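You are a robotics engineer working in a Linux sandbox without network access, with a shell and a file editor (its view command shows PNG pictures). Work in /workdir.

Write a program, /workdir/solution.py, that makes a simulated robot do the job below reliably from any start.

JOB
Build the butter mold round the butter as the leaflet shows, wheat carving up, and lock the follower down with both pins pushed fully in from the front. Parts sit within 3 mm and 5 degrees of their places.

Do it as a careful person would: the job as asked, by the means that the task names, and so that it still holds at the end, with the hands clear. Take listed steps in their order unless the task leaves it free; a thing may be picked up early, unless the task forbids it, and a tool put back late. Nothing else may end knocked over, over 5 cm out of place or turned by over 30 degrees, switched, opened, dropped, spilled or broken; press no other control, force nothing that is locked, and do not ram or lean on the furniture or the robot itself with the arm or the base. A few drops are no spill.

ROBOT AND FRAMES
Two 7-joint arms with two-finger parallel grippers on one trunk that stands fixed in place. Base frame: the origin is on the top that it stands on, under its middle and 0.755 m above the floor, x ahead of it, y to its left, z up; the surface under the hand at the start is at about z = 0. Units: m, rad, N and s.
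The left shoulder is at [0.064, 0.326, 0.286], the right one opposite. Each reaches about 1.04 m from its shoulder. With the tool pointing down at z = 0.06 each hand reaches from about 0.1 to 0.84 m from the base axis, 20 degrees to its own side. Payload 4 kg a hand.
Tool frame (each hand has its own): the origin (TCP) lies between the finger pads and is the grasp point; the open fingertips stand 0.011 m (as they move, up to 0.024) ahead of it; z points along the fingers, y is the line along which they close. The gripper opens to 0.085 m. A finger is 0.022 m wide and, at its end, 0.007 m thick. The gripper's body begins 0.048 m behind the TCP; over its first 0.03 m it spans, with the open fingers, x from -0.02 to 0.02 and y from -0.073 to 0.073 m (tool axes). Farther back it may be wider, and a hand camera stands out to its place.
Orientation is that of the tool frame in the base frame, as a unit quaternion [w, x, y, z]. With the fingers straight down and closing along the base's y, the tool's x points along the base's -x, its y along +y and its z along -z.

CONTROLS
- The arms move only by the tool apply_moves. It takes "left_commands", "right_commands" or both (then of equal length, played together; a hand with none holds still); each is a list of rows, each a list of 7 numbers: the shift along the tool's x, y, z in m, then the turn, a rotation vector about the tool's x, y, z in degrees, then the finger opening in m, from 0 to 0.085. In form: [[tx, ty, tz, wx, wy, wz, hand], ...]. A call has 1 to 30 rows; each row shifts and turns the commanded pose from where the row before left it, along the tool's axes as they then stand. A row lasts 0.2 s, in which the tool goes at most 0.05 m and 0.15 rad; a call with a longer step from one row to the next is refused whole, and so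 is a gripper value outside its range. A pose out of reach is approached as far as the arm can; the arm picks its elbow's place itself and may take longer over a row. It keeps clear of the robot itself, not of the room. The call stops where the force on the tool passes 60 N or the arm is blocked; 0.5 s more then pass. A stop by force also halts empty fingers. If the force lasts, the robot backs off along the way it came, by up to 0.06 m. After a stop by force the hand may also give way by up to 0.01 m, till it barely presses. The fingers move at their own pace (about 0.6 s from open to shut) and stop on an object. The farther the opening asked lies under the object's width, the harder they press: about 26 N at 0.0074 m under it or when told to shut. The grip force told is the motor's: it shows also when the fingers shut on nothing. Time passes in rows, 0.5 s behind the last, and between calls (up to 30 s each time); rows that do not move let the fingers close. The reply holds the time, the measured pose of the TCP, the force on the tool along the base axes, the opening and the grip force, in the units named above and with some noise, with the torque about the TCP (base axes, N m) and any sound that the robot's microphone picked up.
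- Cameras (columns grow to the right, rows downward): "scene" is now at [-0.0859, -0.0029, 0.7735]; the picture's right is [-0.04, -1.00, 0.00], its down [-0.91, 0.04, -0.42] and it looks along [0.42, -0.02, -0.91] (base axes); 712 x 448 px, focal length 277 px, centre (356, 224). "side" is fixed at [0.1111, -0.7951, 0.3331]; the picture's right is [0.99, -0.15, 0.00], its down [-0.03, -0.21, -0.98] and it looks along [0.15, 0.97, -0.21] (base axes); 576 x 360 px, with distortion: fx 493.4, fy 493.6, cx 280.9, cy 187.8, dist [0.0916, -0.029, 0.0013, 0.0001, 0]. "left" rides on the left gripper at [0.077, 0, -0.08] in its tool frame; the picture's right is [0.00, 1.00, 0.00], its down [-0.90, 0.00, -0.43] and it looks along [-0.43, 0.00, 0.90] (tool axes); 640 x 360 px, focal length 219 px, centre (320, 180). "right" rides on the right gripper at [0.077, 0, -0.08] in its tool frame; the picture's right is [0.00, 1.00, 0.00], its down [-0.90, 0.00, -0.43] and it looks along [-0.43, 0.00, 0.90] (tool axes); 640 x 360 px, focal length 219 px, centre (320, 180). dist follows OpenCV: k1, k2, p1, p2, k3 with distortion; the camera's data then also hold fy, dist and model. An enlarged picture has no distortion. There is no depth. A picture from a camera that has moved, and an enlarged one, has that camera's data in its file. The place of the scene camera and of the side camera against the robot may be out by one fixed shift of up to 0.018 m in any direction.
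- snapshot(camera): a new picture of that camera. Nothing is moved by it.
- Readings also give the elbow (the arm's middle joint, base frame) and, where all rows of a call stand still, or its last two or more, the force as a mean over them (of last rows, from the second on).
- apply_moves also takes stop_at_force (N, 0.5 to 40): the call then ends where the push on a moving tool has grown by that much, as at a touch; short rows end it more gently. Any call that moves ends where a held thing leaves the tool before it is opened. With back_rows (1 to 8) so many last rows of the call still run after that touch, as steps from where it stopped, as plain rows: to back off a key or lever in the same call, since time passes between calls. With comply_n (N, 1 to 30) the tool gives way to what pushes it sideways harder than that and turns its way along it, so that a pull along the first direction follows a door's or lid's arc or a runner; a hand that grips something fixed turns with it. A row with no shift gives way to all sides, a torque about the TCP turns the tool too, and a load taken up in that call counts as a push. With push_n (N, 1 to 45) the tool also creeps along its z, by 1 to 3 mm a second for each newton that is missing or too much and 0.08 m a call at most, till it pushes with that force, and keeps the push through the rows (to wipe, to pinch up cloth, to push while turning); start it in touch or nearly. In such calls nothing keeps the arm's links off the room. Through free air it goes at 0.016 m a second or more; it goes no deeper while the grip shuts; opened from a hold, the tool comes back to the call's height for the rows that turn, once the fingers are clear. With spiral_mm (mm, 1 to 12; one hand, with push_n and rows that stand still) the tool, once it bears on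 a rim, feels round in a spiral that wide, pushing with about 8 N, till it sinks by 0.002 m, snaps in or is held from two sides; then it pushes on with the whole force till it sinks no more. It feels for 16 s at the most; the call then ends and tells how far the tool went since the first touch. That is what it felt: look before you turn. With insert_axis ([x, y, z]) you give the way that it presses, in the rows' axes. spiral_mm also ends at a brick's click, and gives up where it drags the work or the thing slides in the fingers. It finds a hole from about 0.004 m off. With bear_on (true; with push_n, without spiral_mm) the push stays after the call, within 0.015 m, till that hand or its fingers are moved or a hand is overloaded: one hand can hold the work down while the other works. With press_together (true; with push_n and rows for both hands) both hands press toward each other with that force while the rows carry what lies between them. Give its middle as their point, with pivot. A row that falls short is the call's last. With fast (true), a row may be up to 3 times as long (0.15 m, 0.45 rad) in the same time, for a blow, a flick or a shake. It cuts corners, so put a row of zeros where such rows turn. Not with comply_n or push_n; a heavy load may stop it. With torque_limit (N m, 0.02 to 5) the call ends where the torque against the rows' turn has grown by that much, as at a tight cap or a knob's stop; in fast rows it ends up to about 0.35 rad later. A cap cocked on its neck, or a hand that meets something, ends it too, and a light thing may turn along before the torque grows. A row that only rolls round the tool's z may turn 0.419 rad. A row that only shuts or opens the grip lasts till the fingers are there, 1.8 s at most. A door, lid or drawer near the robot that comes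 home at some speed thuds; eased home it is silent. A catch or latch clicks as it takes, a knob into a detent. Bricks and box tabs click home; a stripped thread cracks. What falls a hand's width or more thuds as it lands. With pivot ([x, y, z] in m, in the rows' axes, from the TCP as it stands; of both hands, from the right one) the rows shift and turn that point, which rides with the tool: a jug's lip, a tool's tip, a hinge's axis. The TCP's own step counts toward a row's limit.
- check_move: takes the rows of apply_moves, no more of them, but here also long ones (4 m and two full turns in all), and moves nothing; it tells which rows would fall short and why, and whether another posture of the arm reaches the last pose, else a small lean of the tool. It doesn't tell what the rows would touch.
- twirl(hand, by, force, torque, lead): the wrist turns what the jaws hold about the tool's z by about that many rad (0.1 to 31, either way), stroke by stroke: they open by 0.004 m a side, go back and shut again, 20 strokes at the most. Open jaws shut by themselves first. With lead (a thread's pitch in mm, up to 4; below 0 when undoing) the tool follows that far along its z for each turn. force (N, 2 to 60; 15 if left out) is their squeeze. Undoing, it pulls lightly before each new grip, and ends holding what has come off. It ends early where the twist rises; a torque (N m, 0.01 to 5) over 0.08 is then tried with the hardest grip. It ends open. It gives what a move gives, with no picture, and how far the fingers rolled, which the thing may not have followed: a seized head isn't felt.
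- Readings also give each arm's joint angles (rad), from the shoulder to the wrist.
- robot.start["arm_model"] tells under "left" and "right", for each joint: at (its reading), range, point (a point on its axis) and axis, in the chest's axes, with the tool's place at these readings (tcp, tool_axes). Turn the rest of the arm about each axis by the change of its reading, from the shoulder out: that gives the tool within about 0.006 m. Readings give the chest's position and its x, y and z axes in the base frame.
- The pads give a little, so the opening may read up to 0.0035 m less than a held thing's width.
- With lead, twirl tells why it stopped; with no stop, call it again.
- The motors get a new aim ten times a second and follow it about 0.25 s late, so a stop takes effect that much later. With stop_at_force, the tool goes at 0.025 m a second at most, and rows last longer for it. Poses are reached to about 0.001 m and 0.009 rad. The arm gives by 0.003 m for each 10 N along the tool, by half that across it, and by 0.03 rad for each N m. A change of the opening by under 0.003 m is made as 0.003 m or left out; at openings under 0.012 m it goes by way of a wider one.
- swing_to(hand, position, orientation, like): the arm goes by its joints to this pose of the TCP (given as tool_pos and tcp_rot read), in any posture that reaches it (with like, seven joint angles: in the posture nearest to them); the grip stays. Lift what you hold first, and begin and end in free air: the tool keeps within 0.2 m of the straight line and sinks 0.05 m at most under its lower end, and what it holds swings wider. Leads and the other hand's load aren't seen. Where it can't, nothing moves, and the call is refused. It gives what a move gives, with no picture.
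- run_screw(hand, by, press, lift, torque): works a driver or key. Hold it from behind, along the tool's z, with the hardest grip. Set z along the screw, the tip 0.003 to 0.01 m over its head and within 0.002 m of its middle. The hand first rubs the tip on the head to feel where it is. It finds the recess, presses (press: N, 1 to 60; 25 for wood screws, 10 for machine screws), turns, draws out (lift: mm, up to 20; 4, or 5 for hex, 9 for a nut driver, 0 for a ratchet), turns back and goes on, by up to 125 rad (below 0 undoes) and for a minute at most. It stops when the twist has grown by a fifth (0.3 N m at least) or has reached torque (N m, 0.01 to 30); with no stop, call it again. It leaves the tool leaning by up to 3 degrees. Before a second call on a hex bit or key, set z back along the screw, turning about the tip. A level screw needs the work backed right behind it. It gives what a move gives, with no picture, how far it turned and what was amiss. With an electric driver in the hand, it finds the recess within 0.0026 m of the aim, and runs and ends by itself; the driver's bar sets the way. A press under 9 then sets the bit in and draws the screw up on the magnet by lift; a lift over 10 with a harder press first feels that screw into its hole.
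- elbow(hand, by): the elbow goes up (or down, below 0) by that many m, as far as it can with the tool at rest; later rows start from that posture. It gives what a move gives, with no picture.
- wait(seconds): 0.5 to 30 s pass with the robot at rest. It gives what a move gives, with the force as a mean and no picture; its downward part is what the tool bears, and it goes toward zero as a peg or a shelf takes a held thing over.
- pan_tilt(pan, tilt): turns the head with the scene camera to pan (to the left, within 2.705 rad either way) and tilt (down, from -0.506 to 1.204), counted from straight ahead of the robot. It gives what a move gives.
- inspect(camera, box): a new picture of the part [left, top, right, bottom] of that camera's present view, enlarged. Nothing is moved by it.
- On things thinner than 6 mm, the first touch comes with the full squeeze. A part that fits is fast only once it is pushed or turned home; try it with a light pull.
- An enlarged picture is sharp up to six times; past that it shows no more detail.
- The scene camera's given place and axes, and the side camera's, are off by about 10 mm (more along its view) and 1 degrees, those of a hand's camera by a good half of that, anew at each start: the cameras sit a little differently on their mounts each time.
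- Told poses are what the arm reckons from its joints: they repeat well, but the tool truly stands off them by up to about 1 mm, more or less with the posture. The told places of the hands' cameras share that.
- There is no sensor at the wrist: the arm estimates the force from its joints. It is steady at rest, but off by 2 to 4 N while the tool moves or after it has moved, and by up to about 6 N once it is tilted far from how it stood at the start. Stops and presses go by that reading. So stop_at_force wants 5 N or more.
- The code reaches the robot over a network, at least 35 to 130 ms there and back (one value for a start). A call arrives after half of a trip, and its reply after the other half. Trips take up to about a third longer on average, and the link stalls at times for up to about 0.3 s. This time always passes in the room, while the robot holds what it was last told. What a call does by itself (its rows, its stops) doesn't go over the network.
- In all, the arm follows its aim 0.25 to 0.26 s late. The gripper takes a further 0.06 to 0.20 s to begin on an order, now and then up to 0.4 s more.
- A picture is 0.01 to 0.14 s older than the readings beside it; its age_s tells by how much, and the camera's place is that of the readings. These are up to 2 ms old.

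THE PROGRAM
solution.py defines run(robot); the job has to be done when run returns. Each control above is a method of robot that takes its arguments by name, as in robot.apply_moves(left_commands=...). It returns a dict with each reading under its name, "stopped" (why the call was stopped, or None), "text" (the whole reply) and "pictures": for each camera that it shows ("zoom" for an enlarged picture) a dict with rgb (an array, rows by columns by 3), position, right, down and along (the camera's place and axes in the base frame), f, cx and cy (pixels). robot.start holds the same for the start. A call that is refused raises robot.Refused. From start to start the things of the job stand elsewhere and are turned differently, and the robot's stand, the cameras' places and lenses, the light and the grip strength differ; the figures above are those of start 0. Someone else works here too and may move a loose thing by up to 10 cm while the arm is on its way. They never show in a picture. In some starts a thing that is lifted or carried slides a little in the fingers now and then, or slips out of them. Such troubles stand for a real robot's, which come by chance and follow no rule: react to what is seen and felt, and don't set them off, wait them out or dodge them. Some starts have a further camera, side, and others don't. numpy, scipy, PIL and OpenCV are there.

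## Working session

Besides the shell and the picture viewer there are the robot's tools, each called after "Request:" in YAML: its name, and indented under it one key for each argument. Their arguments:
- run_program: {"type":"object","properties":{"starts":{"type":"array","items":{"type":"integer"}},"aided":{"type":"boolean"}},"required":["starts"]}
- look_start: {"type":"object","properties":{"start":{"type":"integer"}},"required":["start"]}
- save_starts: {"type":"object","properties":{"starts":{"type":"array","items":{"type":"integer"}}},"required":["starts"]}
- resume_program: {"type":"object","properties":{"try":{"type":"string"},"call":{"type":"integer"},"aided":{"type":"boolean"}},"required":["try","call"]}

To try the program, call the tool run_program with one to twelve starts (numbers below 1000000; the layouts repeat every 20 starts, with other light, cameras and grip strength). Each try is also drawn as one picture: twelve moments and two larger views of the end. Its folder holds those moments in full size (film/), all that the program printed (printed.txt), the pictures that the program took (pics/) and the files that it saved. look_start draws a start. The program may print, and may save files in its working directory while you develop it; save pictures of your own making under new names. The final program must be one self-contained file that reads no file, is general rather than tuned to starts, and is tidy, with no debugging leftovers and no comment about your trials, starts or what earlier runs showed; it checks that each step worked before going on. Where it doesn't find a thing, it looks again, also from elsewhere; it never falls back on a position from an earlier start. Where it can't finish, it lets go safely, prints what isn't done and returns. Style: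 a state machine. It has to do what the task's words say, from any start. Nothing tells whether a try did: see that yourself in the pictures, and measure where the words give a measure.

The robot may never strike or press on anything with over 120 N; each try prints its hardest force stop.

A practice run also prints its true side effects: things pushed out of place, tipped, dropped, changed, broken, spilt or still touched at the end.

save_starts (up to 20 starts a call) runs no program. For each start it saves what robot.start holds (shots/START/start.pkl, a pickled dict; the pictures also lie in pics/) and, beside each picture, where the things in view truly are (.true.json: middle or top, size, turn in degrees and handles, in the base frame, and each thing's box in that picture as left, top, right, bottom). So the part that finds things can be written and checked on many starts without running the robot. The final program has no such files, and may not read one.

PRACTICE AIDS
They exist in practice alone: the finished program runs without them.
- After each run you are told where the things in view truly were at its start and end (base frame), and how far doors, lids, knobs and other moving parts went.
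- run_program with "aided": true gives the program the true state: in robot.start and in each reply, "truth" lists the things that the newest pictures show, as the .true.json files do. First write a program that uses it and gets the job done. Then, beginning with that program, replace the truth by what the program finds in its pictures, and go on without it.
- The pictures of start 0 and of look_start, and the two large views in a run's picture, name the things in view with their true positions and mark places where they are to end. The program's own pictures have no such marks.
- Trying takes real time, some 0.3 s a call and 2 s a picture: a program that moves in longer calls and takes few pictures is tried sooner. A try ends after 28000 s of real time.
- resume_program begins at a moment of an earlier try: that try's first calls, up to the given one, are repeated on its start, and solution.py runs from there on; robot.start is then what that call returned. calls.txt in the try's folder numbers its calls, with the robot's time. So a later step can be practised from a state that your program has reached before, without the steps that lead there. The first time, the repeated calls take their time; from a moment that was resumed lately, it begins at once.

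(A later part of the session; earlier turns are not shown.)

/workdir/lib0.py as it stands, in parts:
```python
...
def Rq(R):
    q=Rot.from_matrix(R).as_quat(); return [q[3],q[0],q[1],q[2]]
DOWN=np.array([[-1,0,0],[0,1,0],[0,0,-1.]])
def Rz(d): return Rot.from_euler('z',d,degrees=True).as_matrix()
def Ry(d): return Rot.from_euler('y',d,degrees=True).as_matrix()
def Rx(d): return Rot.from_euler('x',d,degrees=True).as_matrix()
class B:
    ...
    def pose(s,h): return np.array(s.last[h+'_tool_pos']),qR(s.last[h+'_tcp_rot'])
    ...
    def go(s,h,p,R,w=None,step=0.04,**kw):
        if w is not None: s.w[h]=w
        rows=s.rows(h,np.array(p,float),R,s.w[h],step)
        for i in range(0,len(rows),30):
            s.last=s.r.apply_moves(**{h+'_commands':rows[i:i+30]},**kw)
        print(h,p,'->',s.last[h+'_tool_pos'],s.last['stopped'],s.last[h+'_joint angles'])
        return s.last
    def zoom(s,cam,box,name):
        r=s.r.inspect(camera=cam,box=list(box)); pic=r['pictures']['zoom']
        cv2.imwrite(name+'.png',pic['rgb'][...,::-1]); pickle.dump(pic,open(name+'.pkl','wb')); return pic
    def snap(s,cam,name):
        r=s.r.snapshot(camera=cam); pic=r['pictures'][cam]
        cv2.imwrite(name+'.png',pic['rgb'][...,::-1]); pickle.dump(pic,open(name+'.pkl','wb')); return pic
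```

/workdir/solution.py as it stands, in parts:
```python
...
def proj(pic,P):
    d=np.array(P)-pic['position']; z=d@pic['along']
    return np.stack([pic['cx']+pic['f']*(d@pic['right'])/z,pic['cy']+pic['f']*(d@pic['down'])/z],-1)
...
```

```bash
cd /workdir; cat > mont.py <<'E'
import cv2,numpy as np,sys
def mont(files,out,cols=2,gain=1.0,scale=1.0):
    ims=[cv2.imread(f) if isinstance(f,str) else f for f in files]
    H=max(i.shape[0] for i in ims);W=max(i.shape[1] for i in ims)
    ims=[cv2.copyMakeBorder(i,0,H-i.shape[0],0,W-i.shape[1],cv2.BORDER_CONSTANT) for i in ims]
    while len(ims)%cols: ims.append(np.zeros_like(ims[0]))
    m=np.vstack([np.hstack(ims[i:i+cols]) for i in range(0,len(ims),cols)])
    if gain!=1: m=np.clip(m*gain,0,255).astype(np.uint8)
    if scale!=1: m=cv2.resize(m,None,fx=scale,fy=scale,interpolation=cv2.INTER_AREA if scale<1 else cv2.INTER_CUBIC)
    cv2.imwrite(out,m)
if __name__=='__main__': mont(sys.argv[2:],sys.argv[1])
E
cd runs/003_start0; python3 ../../mont.py ../../v/a.png s1.png s1_0.png s1_1.png s3.png s3_0.png s3_1.png; python3 ../../mont.py ../../v/b.png r1.png r1_0.png r1_1.png r2_0.png r3.png r3_0.png r4_0.png r5_0.png
```

```text
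(no output)
```

View /workdir/v/a.png

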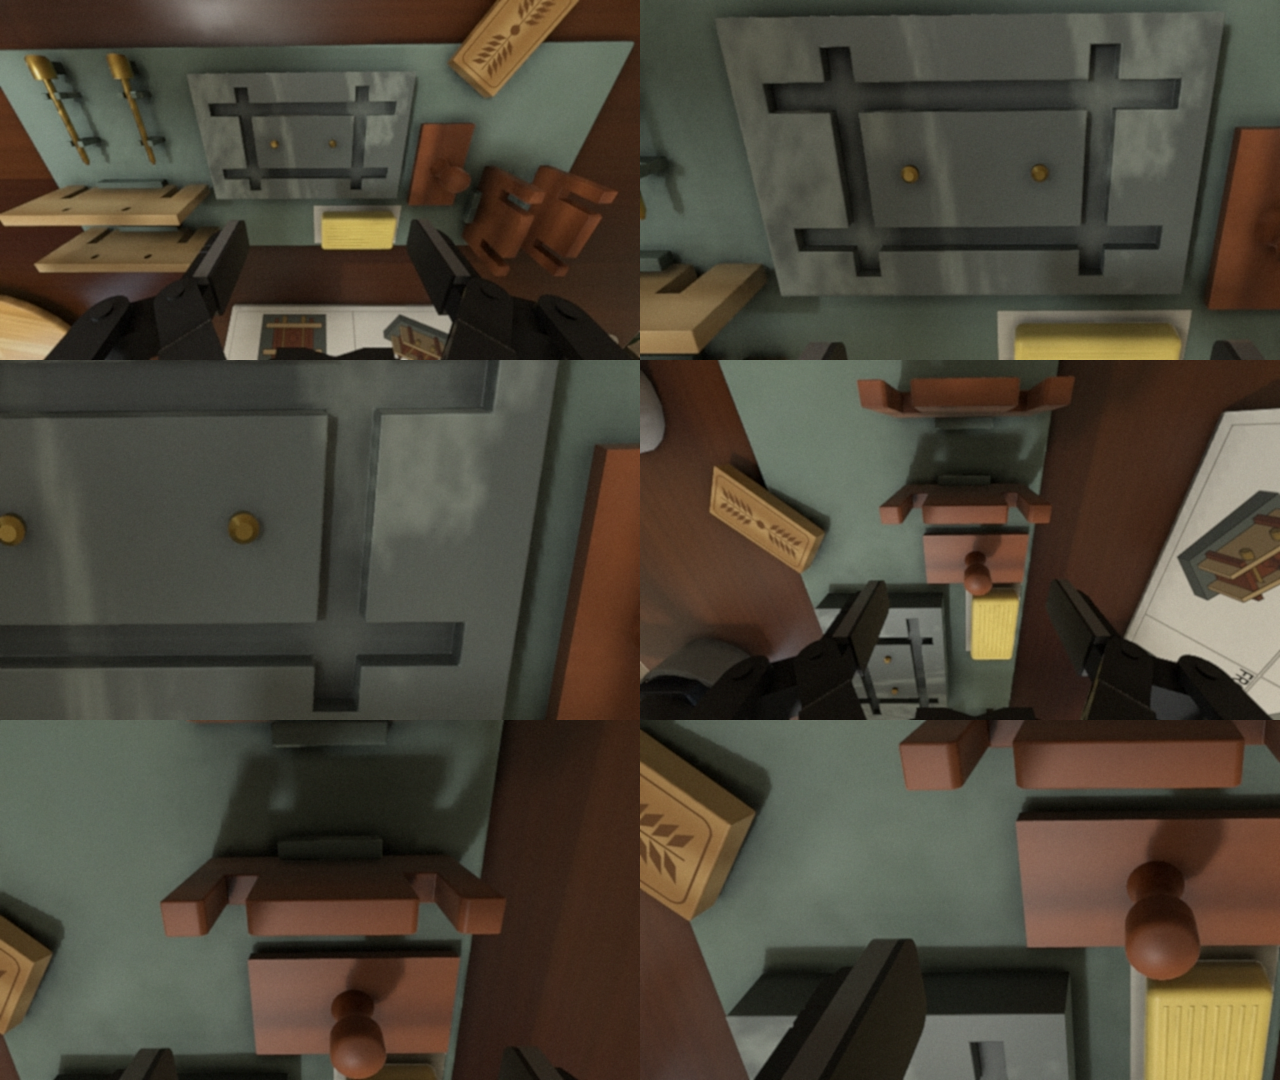

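View /workdir/v/b.png

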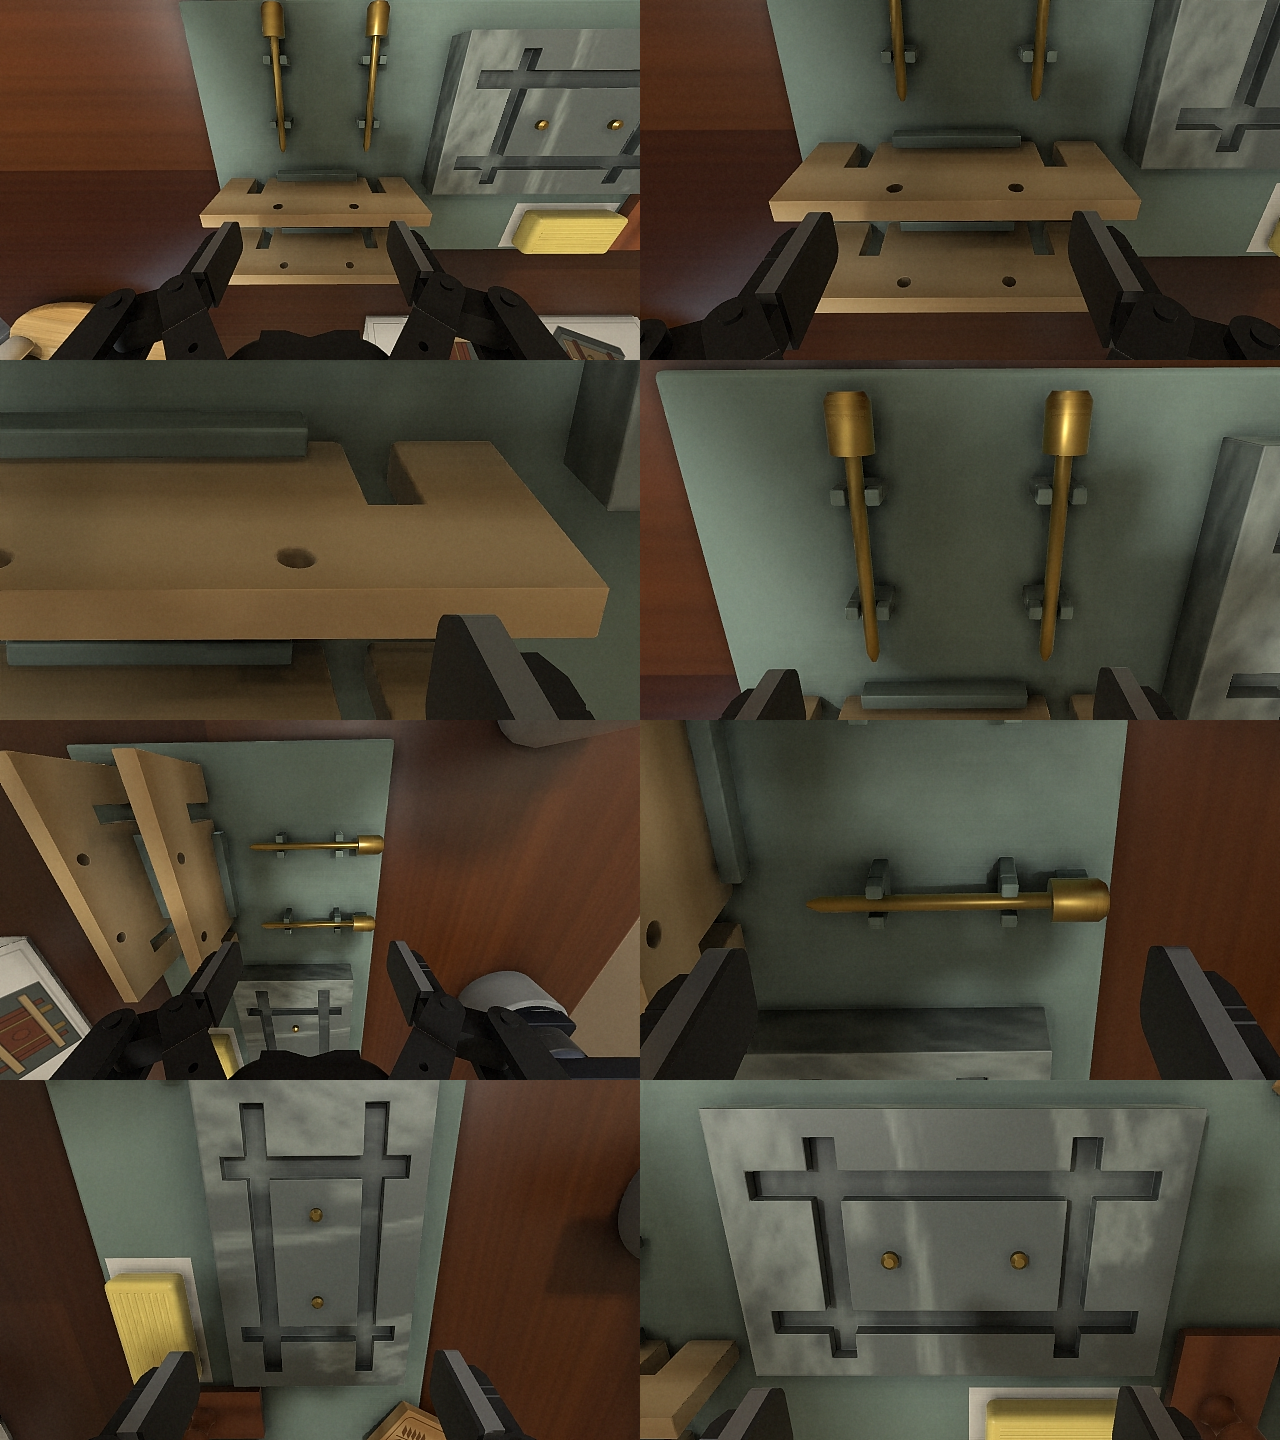

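```bash
cd /workdir; cat > meas.py <<'E'
import numpy as np, cv2, pickle
from scipy.spatial.transform import Rotation as Rot
from scipy.optimize import least_squares
from lib0 import *
def load(n,run='003_start0'): return pickle.load(open(f'/workdir/runs/{run}/{n}.pkl','rb'))
def cam(pic,e=np.zeros(6)):
    R=np.stack([pic['right'],pic['down'],pic['along']],1); U,_,V=np.linalg.svd(R); R=U@V
    return pic['position']+R@e[:3], R@Rot.from_rotvec(e[3:]).as_matrix()
def proj(pic,P,e=np.zeros(6)):
    c,R=cam(pic,e); d=(np.array(P)-c)@R
    return np.stack([pic['cx']+pic['f']*d[...,0]/d[...,2],pic['cy']+pic['f']*d[...,1]/d[...,2]],-1)
def ortho(pic,O,A,B,ra,rb,res=0.00025,e=np.zeros(6),grid=0.01,gain=1.4):
    a=np.arange(ra[0],ra[1]+1e-9,res); b=np.arange(rb[0],rb[1]+1e-9,res)
    P=np.array(O)+a[None,:,None]*np.array(A)+b[:,None,None]*np.array(B)
    uv=proj(pic,P,e).astype(np.float32)-0.5
    im=cv2.remap(np.ascontiguousarray(pic['rgb'][...,::-1]),uv[...,0],uv[...,1],cv2.INTER_CUBIC)
    im=np.clip(im*gain,0,255).astype(np.uint8)
    if grid:
        for x in np.arange(np.ceil(ra[0]/grid)*grid,ra[1],grid):
            i=int(round((x-ra[0])/res)); cv2.line(im,(i,0),(i,8),(0,255,255)); cv2.putText(im,f'{x*1000:.0f}',(i-8,20),0,0.33,(0,255,255))
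            for y in np.arange(np.ceil(rb[0]/grid)*grid,rb[1],grid):
                j=int(round((y-rb[0])/res)); cv2.circle(im,(i,j),1,(0,0,255),-1)
        for y in np.arange(np.ceil(rb[0]/grid)*grid,rb[1],grid):
            j=int(round((y-rb[0])/res)); cv2.line(im,(0,j),(8,j),(0,255,255)); cv2.putText(im,f'{y*1000:.0f}',(10,j+4),0,0.33,(0,255,255))
    return im
E
python3 -c "
from meas import *
for n in ['r5','r5_0','r1','r1_0']:
    print({k:v for k,v in load(n).items() if k!='rgb'})
a=ortho(load('r5_0'),[0.265,0.03,0.04],[0,-1,0],[-1,0,0],(-0.12,0.12),(-0.08,0.08))
b=ortho(load('r1_0'),[0.324,-0.185,0.012],[0,-1,0],[0,0,-1],(-0.12,0.12),(-0.09,0.02))
cv2.imwrite('v/a.png',np.vstack([a,b]))
"
```

```text
{'position': array([0.1875, 0.0312, 0.2413]), 'right': array([-4.9e-03,  1.0e+00, -8.0e-04]), 'down': array([0.9032, 0.0048, 0.4293]), 'along': array([ 0.4293,  0.0014, -0.9031]), 'f': 219.1, 'cx': 320.0, 'cy': 180.0, 'age_s': 0.044}
{'position': array([0.1875, 0.0312, 0.2414]), 'right': array([-4.9e-03,  1.0e+00, -8.0e-04]), 'down': array([0.9032, 0.0048, 0.4293]), 'along': array([ 0.4293,  0.0014, -0.9031]), 'f': 486.9, 'cx': 324.4, 'cy': 215.6, 'age_s': 0.047}
{'position': array([ 0.2325, -0.1847,  0.2106]), 'right': array([-5.e-04,  1.e+00,  2.e-04]), 'down': array([9.026e-01, 4.000e-04, 4.305e-01]), 'along': array([ 4.305e-01,  4.000e-04, -9.026e-01]), 'f': 219.1, 'cx': 320.0, 'cy': 180.0, 'age_s': 0.02}
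{'position': array([ 0.2325, -0.1847,  0.2106]), 'right': array([-5.e-04,  1.e+00,  2.e-04]), 'down': array([9.026e-01, 4.000e-04, 4.305e-01]), 'along': array([ 4.305e-01,  4.000e-04, -9.026e-01]), 'f': 350.5, 'cx': 321.6, 'cy': 145.6, 'age_s': 0.046}
```

View /workdir/v/a.png

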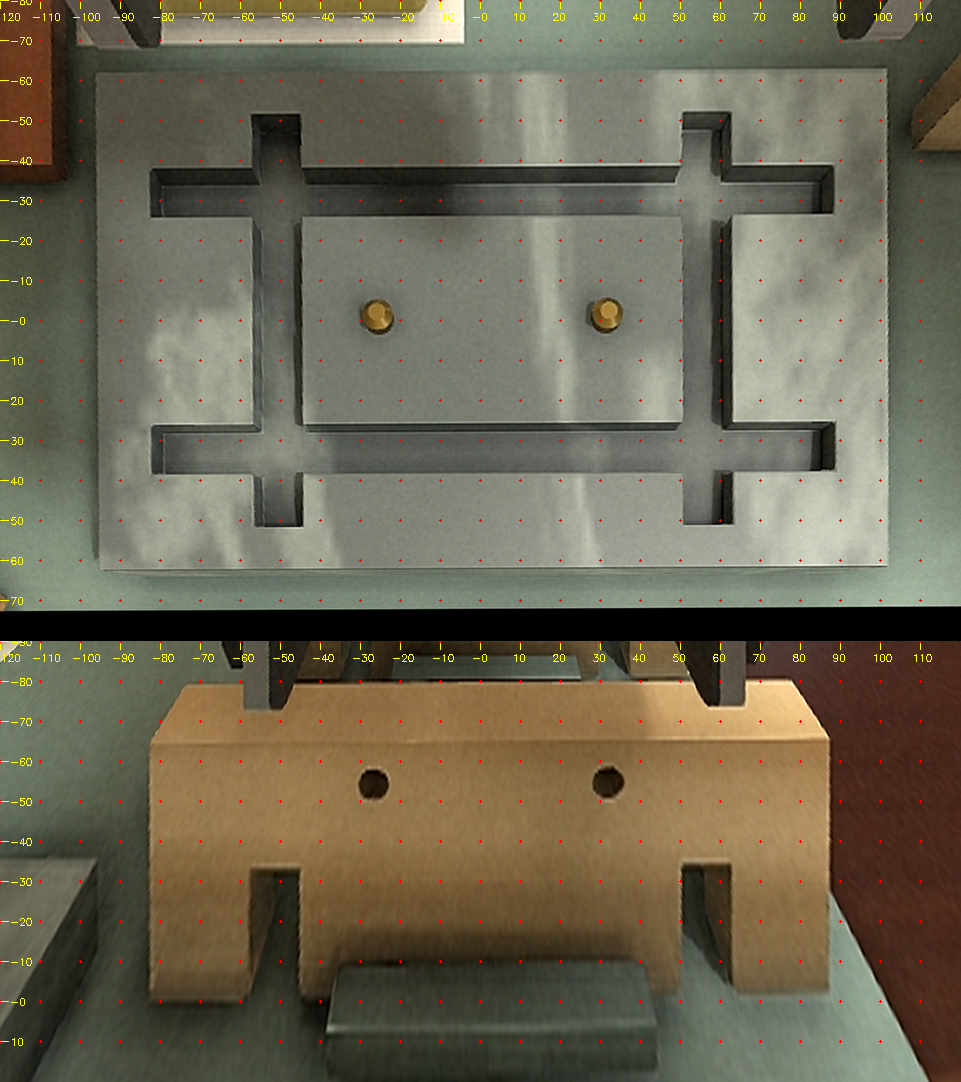

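```bash
cd /workdir; python3 -c "
import pickle
for s in range(20):
    d=pickle.load(open(f'shots/{s}/start.pkl','rb'))
    print(s,d['left_joint angles'],d['right_joint angles'],d['left_tcp_rot'],d['right_tcp_rot'])
"
cat lib0.py > solution.py; cat >> solution.py <<'E'
def run(robot):
    b=B(robot)
    def st(h,tag,ref=None):
        p,R=b.pose(h)
        print(tag,b.last['clock'],np.round(p*1000,1),np.round(np.degrees(Rot.from_matrix(R@DOWN.T).as_rotvec()),2),b.last[h+'_force'],b.last[h+'_joint angles'],b.last['stopped'])
    b.go('left',[0.30,0.30,0.33],DOWN)
    q=np.array(b.last['left_joint angles'])
    for like in ([q[0]-np.pi,-q[1],q[2]-np.pi,*q[3:]],[0.1,0.05,0,1.8,0,1.3,-1.5],[0.1,0.05,0,1.8,0,1.3,1.5]):
        try:
            b.last=robot.swing_to(hand='left',position=[0.30,0.30,0.33],orientation=Rq(DOWN),like=[float(x) for x in like]); st('left','swing'); print(b.last['text'][:200])
        except robot.Refused as e: print('refused',e)
    b.go('left',[0.265,0.03,0.16],DOWN)
    b.go('left',[0.265,0.03,0.16],Rz(-90)@DOWN)
    b.go('left',[0.3,0.3,0.25],DOWN)
    b.go('right',[0.265,0.0,0.16],DOWN); st('right','arrive')
    b.last=robot.wait(seconds=1); st('right','wait')
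    for i in range(2):
        b.last=robot.apply_moves(right_commands=[[0,0,0,0,0,0,0.085]]); st('right','zero')
    for d in ([0.0003,0,0],)*3+([-0.0003,0,0],)*4+([0,0.0003,0],)*3+([0,-0.0003,0],)*4+([0,0,0.005],)*3+([0,0,-0.005],)*3:
        b.last=robot.apply_moves(right_commands=[[*d,0,0,0,0.085]]); st('right',str(d))
    for d in ([0,0,0.2],)*3+([0,0,-0.2],)*4+([0,0.2,0],)*3+([0,-0.2,0],)*4+([0.2,0,0],)*3+([-0.2,0,0],)*4:
        b.last=robot.apply_moves(right_commands=[[0,0,0,*d,0.085]]); st('right','rot'+str(d))
    for y in (0.06,0.011,-0.02,-0.051,-0.1):
        for nm,R in (('down',DOWN),('back20',Ry(20)@DOWN),('fwd20',Ry(-20)@DOWN),('roll20',Rx(20)@DOWN),('roll-20',Rx(-20)@DOWN)):
            rows=b.rows('right',np.array([0.2,y,0.11]),R,0.02,0.1)
            v=R.T@np.array([-0.01,0,0])
            n=len(rows)
            rows+=[[*v,0,0,0,0.02]]*17
            print(y,nm,n,robot.check_move(right_commands=rows)['text'])
    b.go('right',[0.25,0.0,0.2],Ry(40)@DOWN); b.snap('right','pole1')
    b.go('right',[0.2,-0.1,0.15],Rz(90)@DOWN); b.snap('right','pole2')
    b.zoom('side',[0,0,288,330],'pole3')
E
```

```text
0 [2.281, -0.59, 1.354, 1.684, 0.574, 1.593, 2.187] [0.005, 0.361, -0.672, 1.475, 0.227, 1.384, 2.454] [0.001, -0.001, 1.0, 0.0] [0.0, -0.001, 1.0, 0.0]
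1 [-0.044, 0.25, -0.559, 1.566, 0.134, 1.367, 2.616] [-0.148, 0.314, -0.789, 1.457, 0.222, 1.461, 2.506] [0.0, 0.0, 1.0, 0.0] [0.001, -0.002, 1.0, 0.001]
2 [-0.552, 0.38, -1.222, 1.656, 0.365, 1.363, 2.417] [-0.375, 0.347, -1.031, 1.585, 0.302, 1.381, 2.454] [0.0, 0.0, 1.0, 0.0] [0.001, 0.0, 1.0, 0.001]
3 [-0.103, 0.187, -0.531, 1.604, 0.096, 1.377, 2.704] [-0.143, 0.312, -0.792, 1.422, 0.222, 1.496, 2.499] [0.0, 0.0, 1.0, 0.0] [0.0, 0.0, 1.0, 0.001]
4 [-0.667, 0.459, -1.166, 1.557, 0.426, 1.407, 2.611] [0.749, 0.295, -0.017, 1.34, 0.005, 1.506, 2.377] [0.001, 0.0, 1.0, -0.001] [0.0, 0.0, 1.0, 0.0]
5 [-0.264, 0.513, -0.86, 1.436, 0.389, 1.368, 2.531] [-0.183, 0.365, -0.799, 1.691, 0.278, 1.204, 2.459] [0.0, 0.0, 1.0, 0.0] [0.0, 0.0, 1.0, 0.0]
6 [-0.541, 0.106, -0.846, 1.656, 0.08, 1.415, 2.826] [0.211, 0.433, -0.515, 1.454, 0.215, 1.311, 2.402] [0.0, 0.0, 1.0, 0.0] [0.0, 0.0, 1.0, 0.001]
7 [0.0, 0.34, -0.62, 1.564, 0.202, 1.304, 2.494] [-0.66, 0.611, -1.307, 1.62, 0.6, 1.381, 2.419] [0.0, 0.0, 1.0, 0.0] [0.0, 0.001, 1.0, 0.0]
8 [2.14, -0.583, 1.257, 1.728, 0.555, 1.611, 2.229] [0.218, 0.36, -0.442, 1.377, 0.154, 1.442, 2.489] [0.001, 0.002, 1.0, 0.001] [-0.001, -0.001, 1.0, -0.001]
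9 [-0.571, 0.454, -1.044, 1.588, 0.403, 1.333, 2.616] [-0.288, 0.258, -0.845, 1.524, 0.192, 1.447, 2.578] [0.0, 0.0, 1.0, 0.0] [0.0, 0.0, 1.0, 0.001]
10 [0.188, 0.62, -0.503, 1.236, 0.29, 1.358, 2.47] [-0.586, 0.593, -1.237, 1.581, 0.569, 1.379, 2.428] [0.0, 0.001, 1.0, 0.0] [0.0, 0.001, 1.0, 0.0]
11 [0.202, 0.614, -0.494, 1.201, 0.281, 1.391, 2.473] [-0.792, 0.689, -1.531, 1.634, 0.691, 1.496, 2.353] [0.0, 0.001, 1.0, -0.001] [0.0, 0.001, 1.0, 0.0]
12 [-0.654, 0.518, -1.093, 1.532, 0.466, 1.374, 2.665] [0.044, 0.374, -0.63, 1.506, 0.223, 1.337, 2.449] [0.001, 0.0, 1.0, 0.0] [0.0, 0.0, 1.0, 0.0]
13 [0.592, 0.45, -0.079, 1.091, 0.035, 1.602, 2.48] [0.34, 0.389, 1.0, 1.34, -0.325, 1.581, -2.52] [0.0, 0.0, 1.0, 0.0] [0.001, 0.0, 1.0, -0.001]
14 [0.023, 0.318, -0.541, 1.635, 0.171, 1.237, 2.548] [0.258, 0.171, -0.456, 1.518, 0.075, 1.468, 2.426] [-0.001, 0.002, 1.0, 0.0] [0.0, 0.0, 1.0, 0.0]
15 [2.075, -0.599, 1.203, 1.759, 0.553, 1.616, 2.227] [-0.035, 0.337, -0.702, 1.422, 0.216, 1.461, 2.478] [0.0, 0.0, 1.0, 0.0] [0.0, 0.001, 1.0, 0.0]
16 [0.342, 0.173, -0.365, 1.494, 0.063, 1.485, 2.433] [-0.414, 0.218, -0.908, 1.553, 0.173, 1.452, 2.637] [0.0, 0.0, 1.0, 0.0] [0.001, 0.001, 1.0, 0.0]
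17 [-0.194, 0.36, -0.86, 1.567, 0.276, 1.34, 2.443] [-0.677, 0.613, -1.403, 1.517, 0.606, 1.518, 2.412] [0.0, 0.0, 1.0, -0.001] [0.001, 0.003, 1.0, 0.0]
18 [-0.614, 0.504, -1.452, 1.627, 0.503, 1.464, 2.26] [-0.269, 0.281, -0.84, 1.573, 0.211, 1.382, 2.552] [0.0, -0.002, 1.0, 0.0] [0.001, 0.0, 1.0, 0.001]
19 [0.079, 0.225, -0.41, 1.45, 0.091, 1.485, 2.651] [0.007, 0.401, -0.661, 1.604, 0.258, 1.225, 2.423] [-0.001, -0.001, 1.0, 0.001] [0.0, 0.0, 1.0, 0.0]
```

Request:
run_program:
  starts: [0]

```text
start 0: the program ran to its end; ended at 92 s after 82 calls; force stops 0; side effects: none; picture: runs/004_start0/film.png
truly, at the start (base frame, m): carved wheat block middle [0.168, 0.223, 0.017], turned 142.0 degrees; short end wall middle [0.355, 0.315, 0.046], turned 0.0 degrees; long side wall middle [0.33, -0.185, 0.046], turned -90.0 degrees; locking pin middle [0.236, -0.14, 0.03], turned -90.0 degrees; short end wall middle [0.355, 0.25, 0.046], turned 0.0 degrees; long side wall middle [0.395, -0.185, 0.046], turned -90.0 degrees; locking pin middle [0.236, -0.215, 0.03], turned -90.0 degrees; worked butter middle [0.388, 0.095, 0.023], turned -90.0 degrees; follower middle [0.3, 0.185, 0.039], turned 0.0 degrees; dinner candle middle [0.685, 0.422, 0.238], turned 118.0 degrees; butter making board middle [0.3, 0.03, 0.017], turned -90.0 degrees; soapstone slab middle [0.265, 0.03, 0.028], turned -90.0 degrees; leaflet middle [0.665, 0.1, 0.133], turned -90.0 degrees
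truly, at the end (base frame, m): carved wheat block middle [0.168, 0.223, 0.017], turned 142.0 degrees; short end wall middle [0.355, 0.315, 0.046], turned 0.0 degrees; long side wall middle [0.33, -0.185, 0.046], turned -90.0 degrees; locking pin middle [0.236, -0.14, 0.03], turned -90.0 degrees; short end wall middle [0.355, 0.25, 0.046], turned 0.0 degrees; long side wall middle [0.395, -0.185, 0.046], turned -90.0 degrees; locking pin middle [0.236, -0.215, 0.03], turned -90.0 degrees; worked butter middle [0.388, 0.095, 0.023], turned -90.0 degrees; follower middle [0.3, 0.185, 0.039], turned 0.0 degrees; soapstone slab middle [0.265, 0.03, 0.028], turned -90.0 degrees; butter making board middle [0.3, 0.03, 0.017], turned -90.0 degrees; dinner candle middle [0.685, 0.422, 0.238], turned 118.0 degrees; leaflet middle [0.665, 0.1, 0.133], turned -90.0 degrees
 here)
-0.02 roll20 3 every row is in reach
-0.02 roll-20 3 right hand would fall short: row 15, 16, 17, 18, 19, 20 (row 15: the arm would meet the robot's body; short by 0.008 m and 0.0 rad; no clear posture reaches the last pose from here)
-0.051 down 1 right hand would fall short: row 17, 18 (row 17: the arm would meet the robot's body; short by 0.01 m and 0.0 rad; no clear posture reaches the last pose from here; it does with the tool turned by [0.192, 0.192, 0.0] rad about the base axes)
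-0.051 back20 3 right hand would fall short: row 20 (row 20: the arm would meet the robot's body; short by 0.006 m and 0.0 rad; no clear posture reaches the last pose from here; it does with the tool turned by [0.175, 0.192, -0.07] rad about the base axes)
-0.051 fwd20 3 right hand would fall short: row 13, 14, 15, 16, 17, 18, 19, 20 (row 13: the arm would meet the robot's body; short by 0.004 m and 0.0 rad; no clear posture reaches the last pose from here; it does with the tool turned by [0.175, 0.192, 0.07] rad about the base axes)
-0.051 roll20 3 right hand would fall short: row 6, 7, 8, 9, 11, 13, 15, 17, 19 (row 6: joint 4 at its end (1 is at the shoulder); short by 0.005 m and 0.0 rad; no clear posture reaches the last pose from here; it does with the tool turned by [0.0, -0.244, -0.087] rad about the base axes)
-0.051 roll-20 3 right hand would fall short: row 15, 16, 17, 18, 19, 20 (row 15: the arm would meet the robot's body; short by 0.01 m and 0.0 rad; no clear posture reaches the last pose from here; it does with the tool turned by [0.524, 0.0, 0.0] rad about the base axes)
-0.1 down 2 every row is in reach
-0.1 back20 3 every row is in reach
-0.1 fwd20 3 every row is in reach
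-0.1 roll20 3 right hand would fall short: row 3, 4, 5, 6, 7, 8, 9, 10, 11, 12, 13, 14, 15, 16, 17, 18, 19, 20 (row 3: joint 4 at its end (1 is at the shoulder); short by 0.011 m and 0.035 rad; no clear posture reaches the last pose from here; it does with the tool turned by [-0.262, 0.0, 0.0] rad about the base axes)
-0.1 roll-20 3 right hand would fall short: row 18, 19, 20 (row 18: the arm would meet the robot's body; short by 0.004 m and 0.0 rad; no clear posture reaches the last pose from here; it does with the tool turned by [0.0, 0.244, -0.087] rad about the base axes)
right [0.25, 0.0, 0.2] -> [0.25, 0.0009, 0.2003] None [0.241, 0.806, -0.819, 1.529, -0.017, 1.408, 2.152]
right [0.2, -0.1, 0.15] -> [0.1998, -0.1007, 0.15] None [-0.009, 0.611, -1.457, 2.255, 0.757, 0.97, 2.8]
```

```bash
cd /workdir/runs/004_start0; cut -c1-210 printed.txt | head -90; python3 ../../mont.py ../../v/a.png pole1.png pole2.png pole3.png film/03*.png
```

```text
left [0.3, 0.3, 0.33] -> [0.2998, 0.3001, 0.3301] None [1.847, -0.654, 0.925, 1.953, 0.511, 1.607, 2.129]
swing 9.6 [300.4 299.9 329.9] [0.11 0.11 0.23] [-1.0, 0.1, 0.1] [-1.18, 0.661, -2.124, 1.904, 0.55, 1.62, 2.114] None
clock: 9.6
left_tool_pos: [0.3004, 0.2999, 0.3299]
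left_tcp_rot: [-0.001, -0.002, 1.0, 0.001]
left_force: [-1.0, 0.1, 0.1]
left_ft_torque: [-0.02, -0.26, -0.07]
left_width: 0.0851
left_gripper_force: 
swing 24.6 [300.2 299.6 330.1] [-0.11  0.   -0.11] [-1.3, 0.0, -0.6] [-1.19, -0.312, -0.93, 1.904, -0.253, 1.433, -2.82] None
clock: 24.6
left_tool_pos: [0.3002, 0.2996, 0.3301]
left_tcp_rot: [0.0, 0.001, 1.0, -0.001]
left_force: [-1.3, 0.0, -0.6]
left_ft_torque: [-0.05, -0.21, 0.04]
left_width: 0.0851
left_gripper_force: 0.
swing 40.8 [300.2 299.9 330.2] [-0.23  0.    0.11] [-0.8, -0.2, 0.6] [1.421, -0.379, 0.904, 1.948, 0.293, 1.438, 2.548] None
clock: 40.8
left_tool_pos: [0.3002, 0.2999, 0.3302]
left_tcp_rot: [0.0, -0.001, 1.0, -0.002]
left_force: [-0.8, -0.2, 0.6]
left_ft_torque: [0.01, -0.15, 0.16]
left_width: 0.0851
left_gripper_force: 0.
left [0.265, 0.03, 0.16] -> [0.2649, 0.0311, 0.1581] None [1.566, 0.398, 0.787, 2.018, -0.356, 0.878, 2.562]
left [0.265, 0.03, 0.16] -> [0.2649, 0.0296, 0.1602] None [0.18, 0.6, -1.15, 1.981, 0.663, 0.991, 3.058]
left [0.3, 0.3, 0.25] -> [0.3003, 0.3005, 0.2503] None [-1.424, 0.368, -1.871, 2.114, 0.38, 1.166, 2.515]
right [0.265, 0.0, 0.16] -> [0.2651, -0.0004, 0.1599] None [0.525, 0.464, -0.67, 1.904, 0.365, 0.899, 1.766]
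arrive 51.7 [265.1  -0.4 159.9] [-0.11  0.    0.11] [0.9, -0.1, -0.1] [0.525, 0.464, -0.67, 1.904, 0.365, 0.899, 1.766] None
wait 53.2 [265.4  -0.4 160.3] [0.   0.   0.11] [0.8, 0.1, -0.2] [0.524, 0.464, -0.672, 1.904, 0.365, 0.899, 1.768] None
zero 54.0 [265.4  -0.4 160.2] [0.   0.   0.11] [0.9, 0.0, -0.2] [0.524, 0.464, -0.672, 1.904, 0.365, 0.899, 1.768] None
zero 54.7 [265.4  -0.4 160.3] [0.   0.   0.11] [0.9, 0.1, 0.0] [0.524, 0.464, -0.672, 1.904, 0.365, 0.899, 1.768] None
[0.0003, 0, 0] 55.5 [265.4  -0.4 160.3] [0.   0.   0.11] [0.7, 0.2, -0.2] [0.524, 0.464, -0.672, 1.904, 0.365, 0.899, 1.768] None
[0.0003, 0, 0] 56.2 [264.3  -0.3 160.1] [-0.11  0.    0.11] [1.2, 0.4, 1.0] [0.525, 0.463, -0.672, 1.906, 0.363, 0.897, 1.766] None
[0.0003, 0, 0] 57.0 [264.4  -0.3 160.2] [0.   0.   0.11] [1.2, 0.2, 1.1] [0.525, 0.463, -0.672, 1.906, 0.363, 0.897, 1.766] None
[-0.0003, 0, 0] 57.7 [264.4  -0.3 160.1] [-0.11  0.    0.11] [1.3, 0.3, 1.0] [0.525, 0.463, -0.672, 1.906, 0.363, 0.897, 1.766] None
[-0.0003, 0, 0] 58.5 [264.4  -0.3 160.1] [-0.11  0.    0.11] [1.2, 0.2, 0.9] [0.525, 0.463, -0.672, 1.906, 0.363, 0.897, 1.766] None
[-0.0003, 0, 0] 59.2 [265.5  -0.3 159.9] [0.   0.   0.11] [0.0, 0.5, -0.1] [0.524, 0.464, -0.672, 1.904, 0.365, 0.899, 1.768] None
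[-0.0003, 0, 0] 60.0 [265.4  -0.3 159.8] [-0.11  0.    0.11] [0.0, 0.5, -0.1] [0.524, 0.464, -0.672, 1.904, 0.365, 0.897, 1.768] None
[0, 0.0003, 0] 60.8 [265.4   0.8 159.8] [0.   0.   0.11] [-0.5, 0.6, 0.4] [0.525, 0.466, -0.67, 1.901, 0.365, 0.899, 1.766] None
[0, 0.0003, 0] 61.5 [265.3   0.7 159.7] [-0.11  0.    0.11] [-0.5, 0.8, 0.5] [0.525, 0.466, -0.67, 1.902, 0.365, 0.899, 1.766] None
[0, 0.0003, 0] 62.3 [265.4   0.7 159.8] [0.   0.   0.11] [-0.4, 0.7, 0.6] [0.525, 0.466, -0.67, 1.902, 0.365, 0.899, 1.766] None
[0, -0.0003, 0] 63.0 [265.4   0.7 159.7] [0.   0.   0.11] [-0.4, 0.7, 0.6] [0.525, 0.466, -0.67, 1.902, 0.365, 0.899, 1.766] None
[0, -0.0003, 0] 63.8 [265.4   0.7 159.7] [0.   0.   0.11] [-0.3, 0.6, 0.6] [0.525, 0.466, -0.67, 1.902, 0.365, 0.899, 1.766] None
[0, -0.0003, 0] 64.5 [265.4   0.7 159.7] [0.   0.   0.11] [-0.4, 1.0, 0.6] [0.525, 0.466, -0.67, 1.902, 0.365, 0.899, 1.766] None
[0, -0.0003, 0] 65.3 [265.4  -0.6 160. ] [0.   0.   0.11] [0.2, 0.6, 0.7] [0.524, 0.464, -0.672, 1.904, 0.365, 0.897, 1.768] None
[0, 0, 0.005] 66.1 [ 2.656e+02 -1.000e-01  1.550e+02] [-0.11  0.    0.11] [0.0, -0.1, 1.4] [0.529, 0.473, -0.665, 1.911, 0.372, 0.885, 1.761] None
[0, 0, 0.005] 66.8 [265.7   0.4 150.4] [0.   0.   0.11] [-0.3, -0.5, 0.4] [0.532, 0.482, -0.661, 1.916, 0.38, 0.873, 1.754] None
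[0, 0, 0.005] 67.6 [2.656e+02 1.000e-01 1.450e+02] [-0.11  0.    0.11] [0.5, 1.2, 0.9] [0.539, 0.49, -0.654, 1.925, 0.391, 0.857, 1.745] None
[0, 0, -0.005] 68.4 [265.8   0.3 150. ] [0. 0. 0.] [0.4, 0.2, 0.2] [0.532, 0.482, -0.661, 1.918, 0.382, 0.869, 1.752] None
[0, 0, -0.005] 69.1 [ 2.654e+02 -2.000e-01  1.553e+02] [-0.11  0.    0.11] [-0.2, 1.1, -1.0] [0.525, 0.473, -0.668, 1.911, 0.374, 0.885, 1.761] None
[0, 0, -0.005] 69.9 [265.5  -0.4 160.2] [0.   0.   0.11] [0.4, 0.1, -0.3] [0.52, 0.464, -0.674, 1.904, 0.367, 0.899, 1.768] None
rot[0, 0, 0.2] 70.6 [265.4  -0.5 159.9] [ 0.    0.   -0.46] [0.9, 0.2, -0.6] [0.522, 0.464, -0.672, 1.904, 0.365, 0.897, 1.759] None
rot[0, 0, 0.2] 71.4 [265.5  -0.5 160.1] [ 0.    0.   -0.46] [1.0, 0.2, -0.7] [0.522, 0.463, -0.672, 1.904, 0.365, 0.897, 1.759] None
rot[0, 0, 0.2] 72.2 [265.5  -0.5 160. ] [ 0.    0.   -0.46] [0.9, 0.1, -0.7] [0.522, 0.463, -0.672, 1.904, 0.365, 0.897, 1.759] None
rot[0, 0, -0.2] 72.9 [265.5  -0.5 160. ] [ 0.    0.   -0.46] [1.1, 0.3, -0.8] [0.522, 0.463, -0.672, 1.904, 0.365, 0.897, 1.759] None
rot[0, 0, -0.2] 73.7 [265.5  -0.5 160.1] [ 0.    0.   -0.46] [0.8, 0.2, -0.7] [0.522, 0.463, -0.672, 1.904, 0.365, 0.897, 1.759] None
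rot[0, 0, -0.2] 74.4 [265.5  -0.5 160.1] [0.   0.   0.11] [0.3, 0.9, -1.6] [0.52, 0.464, -0.674, 1.904, 0.367, 0.899, 1.768] None
rot[0, 0, -0.2] 75.2 [265.4  -0.5 159.9] [0.   0.   0.11] [0.1, 0.9, -1.6] [0.52, 0.464, -0.674, 1.904, 0.367, 0.899, 1.766] None
rot[0, 0.2, 0] 75.9 [265.5  -0.5 160. ] [0.   0.   0.11] [0.2, 0.9, -1.7] [0.52, 0.464, -0.674, 1.904, 0.367, 0.899, 1.766] None
rot[0, 0.2, 0] 76.7 [265.5  -0.3 160.1] [0.   0.46 0.11] [-0.3, -0.1, -0.8] [0.513, 0.468, -0.679, 1.901, 0.36, 0.902, 1.777] None
rot[0, 0.2, 0] 77.4 [265.6  -0.5 160. ] [0.   0.46 0.11] [-0.2, 0.0, -0.8] [0.513, 0.468, -0.677, 1.901, 0.36, 0.902, 1.777] None
rot[0, -0.2, 0] 78.2 [265.6  -0.5 160. ] [0.   0.46 0.11] [-0.2, 0.0, -0.7] [0.513, 0.468, -0.677, 1.901, 0.36, 0.902, 1.777] None
rot[0, -0.2, 0] 79.0 [265.6  -0.5 160. ] [0.   0.46 0.11] [-0.3, 0.0, -0.8] [0.513, 0.468, -0.677, 1.901, 0.36, 0.902, 1.777] None
rot[0, -0.2, 0] 79.7 [265.5  -0.6 160. ] [0.   0.   0.11] [-1.1, 0.9, -0.4] [0.52, 0.464, -0.674, 1.906, 0.367, 0.897, 1.768] None
rot[0, -0.2, 0] 80.5 [265.5  -0.5 160. ] [0.   0.   0.11] [-1.1, 0.9, -0.5] [0.52, 0.464, -0.674, 1.904, 0.367, 0.897, 1.766] None
rot[0.2, 0, 0] 81.2 [265.5  -0.5 160. ] [0.   0.   0.11] [-1.1, 1.0, -0.4] [0.52, 0.464, -0.674, 1.904, 0.367, 0.897, 1.766] None
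rot[0.2, 0, 0] 82.0 [265.5  -0.3 160. ] [-0.46  0.    0.11] [-0.3, 1.3, -0.2] [0.529, 0.468, -0.672, 1.897, 0.368, 0.909, 1.763] None
rot[0.2, 0, 0] 82.7 [265.5  -0.4 159.9] [-0.46  0.    0.11] [-0.4, 1.2, -0.1] [0.529, 0.469, -0.672, 1.897, 0.368, 0.909, 1.763] None
rot[-0.2, 0, 0] 83.5 [265.5  -0.4 160. ] [-0.46  0.    0.11] [-0.4, 1.3, -0.1] [0.529, 0.468, -0.672, 1.897, 0.368, 0.909, 1.763] None
rot[-0.2, 0, 0] 84.2 [265.5  -0.4 159.9] [-0.46  0.    0.11] [-0.2, 1.1, -0.2] [0.529, 0.468, -0.672, 1.897, 0.368, 0.909, 1.763] None
rot[-0.2, 0, 0] 85.0 [265.4  -0.6 159.9] [0.   0.   0.11] [-0.7, 0.9, -0.2] [0.52, 0.464, -0.675, 1.906, 0.367, 0.897, 1.766] None
rot[-0.2, 0, 0] 85.7 [265.5  -0.5 159.9] [0.   0.   0.11] [-0.4, 1.0, -0.3] [0.52, 0.464, -0.674, 1.906, 0.367, 0.897, 1.766] None
0.06 down 2 right hand would fall short: row 19 (row 19: the arm would meet the robot's body; short by 0.011 m and 0.0 rad; no clear posture reaches the last pose from here; it does with the tool turned by [-0.
0.06 back20 3 right hand would fall short: row 20 (row 20: the arm would meet the robot's body; short by 0.006 m and 0.0 rad; no clear posture reaches the last pose from here; it does with the tool turned by [-
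0.06 fwd20 3 right hand would fall short: row 14, 15, 16, 17, 18, 19, 20 (row 14: the arm would meet the robot's body; short by 0.005 m and 0.0 rad; no clear posture reaches the last pose from here; it does wit
0.06 roll20 3 right hand would fall short: row 15, 16, 17, 18, 19, 20 (row 15: the arm would meet the robot's body; short by 0.005 m and 0.0 rad; no clear posture reaches the last pose from here; it does with t
0.06 roll-20 3 every row is in reach
0.011 down 1 right hand would fall short: row 13, 14, 15, 16, 17, 18 (row 13: the arm would meet the robot's body; short by 0.008 m and 0.0 rad; no clear posture reaches the last pose from here; it does with th
0.011 back20 3 right hand would fall short: row 20 (row 20: the arm would meet the robot's body; short by 0.01 m and 0.0 rad; no clear posture reaches the last pose from here; it does with the tool turned by [-
0.011 fwd20 3 right hand would fall short: row 11, 12, 13, 14, 15, 16, 17, 18, 19, 20 (row 11: the arm would meet the robot's body; short by 0.007 m and 0.0 rad; no clear posture reaches the last pose from here
0.011 roll20 3 right hand would fall short: row 15, 16, 17, 18, 19, 20 (row 15: the arm would meet the robot's body; short by 0.004 m and 0.0 rad; no clear posture reaches the last pose from here)
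0.011 roll-20 3 right hand would fall short: row 20 (row 20: the arm would meet the robot's body; short by 0.005 m and 0.0 rad; no clear posture reaches the last pose from here; it does with the tool turned by 
-0.02 down 1 right hand would fall short: row 13, 14, 15, 16, 17, 18 (row 13: the arm would meet the robot's body; short by 0.006 m and 0.0 rad; no clear posture reaches the last pose from here; it does with th
-0.02 back20 3 right hand would fall short: row 20 (row 20: the arm would meet the robot's body; short by 0.01 m and 0.0 rad; no clear posture reaches the last pose from here; it does with the tool turned by [0
-0.02 fwd20 3 right hand would fall short: row 11, 12, 13, 14, 15, 16, 17, 18, 19, 20 (row 11: the arm would meet the robot's body; short by 0.006 m and 0.0 rad; no clear posture reaches the last pose from here
-0.02 roll20 3 every row is in reach
-0.02 roll-20 3 right hand would fall short: row 15, 16, 17, 18, 19, 20 (row 15: the arm would meet the robot's body; short by 0.008 m and 0.0 rad; no clear posture reaches the last pose from here)
-0.051 down 1 right hand would fall short: row 17, 18 (row 17: the arm would meet the robot's body; short by 0.01 m and 0.0 rad; no clear posture reaches the last pose from here; it does with the tool turned by
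```

View /workdir/v/a.png

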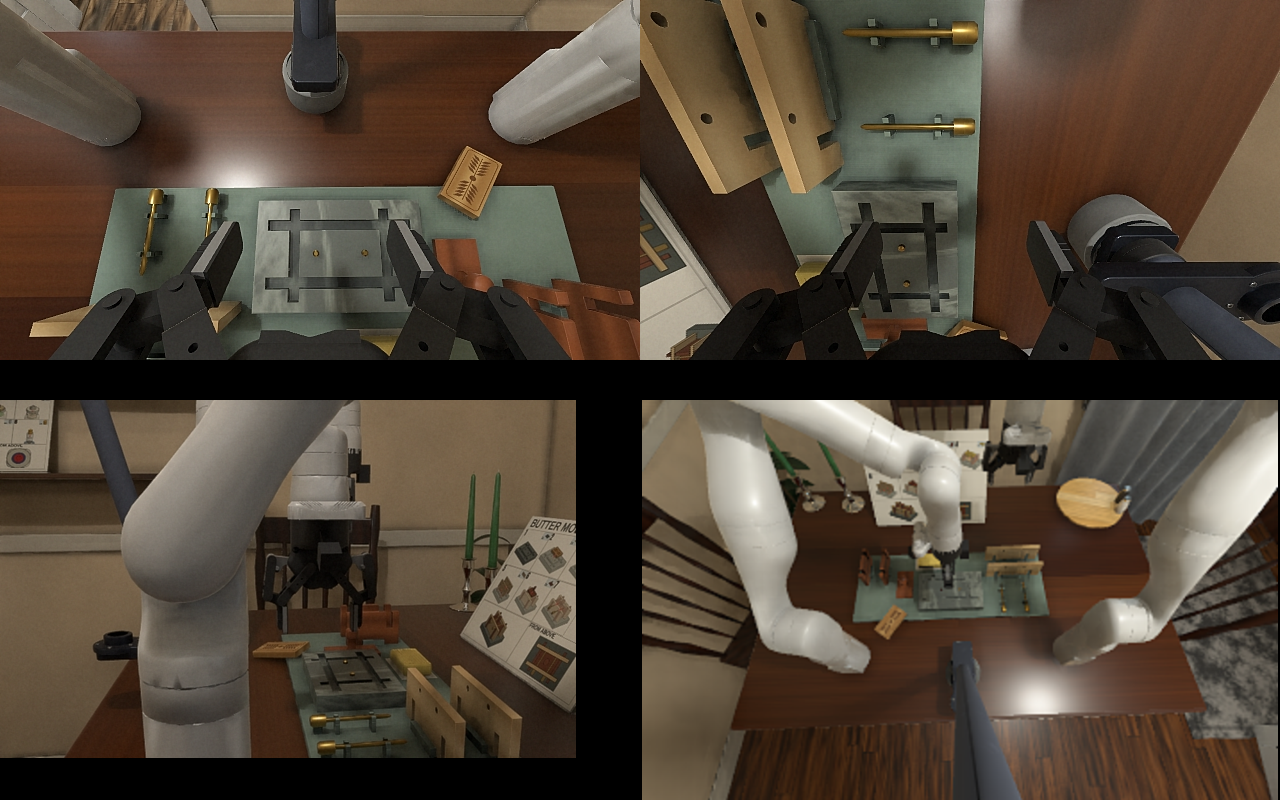

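```bash
cd /workdir; cat lib0.py > solution.py; cat >> solution.py <<'E'
def run(robot):
    b=B(robot); h='right'
    b.go('right',[0.265,-0.05,0.16],DOWN)
    b.last=robot.wait(seconds=1)
    p0,R0=b.pose(h)
    S={'p':p0.copy(),'R':R0.copy()}
    def mv(tag,rows):
        for r in rows:
            S['p']=S['p']+S['R']@np.array(r[:3])/1000; S['R']=S['R']@Rot.from_rotvec(np.radians(r[3:6])).as_matrix()
        b.last=robot.apply_moves(right_commands=[[*(np.array(r[:3])/1000),*r[3:6],0.085] for r in rows]+[[0,0,0,0,0,0,0.085]])
        p,R=b.pose(h)
        f=lambda v:' '.join(f'{x:6.2f}' for x in v)
        print(f'{tag:6s} cmd',f(R0.T@(S['p']-p0)*1000),'|',f(np.degrees(Rot.from_matrix(R0.T@S['R']).as_rotvec())),' got',f(R0.T@(p-p0)*1000),'|',f(np.degrees(Rot.from_matrix(R0.T@R).as_rotvec())))
    for i in range(12): mv('st.2',[[0.2,0,0,0,0,0]])
    for i in range(12): mv('st.2',[[-0.2,0,0,0,0,0]])
    for i in range(6): mv('1.3',[[1.3,0,0,0,0,0]])
    for i in range(6): mv('2.3',[[0,2.3,0,0,0,0]])
    for i in range(6): mv('back',[[5,5,0,0,0,0],[0]*6,[-4.8,-4.8,0,0,0,0]])
    for i in range(6): mv('updn',[[0,0,-8,0,0,0],[0]*6,[0.2,0,8,0,0,0]])
    for i in range(6): mv('r.7',[[0,0,0,0,0,0.7]])
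    for i in range(6): mv('rback',[[0,0,0,0,0,4],[0]*6,[0,0,0,0,0,-3.9]])
    for i in range(6): mv('both',[[0,0,-8,0,0,4],[0]*6,[0.2,0,8,0,0,-3.9]])
E
```

```text
(no output)
```

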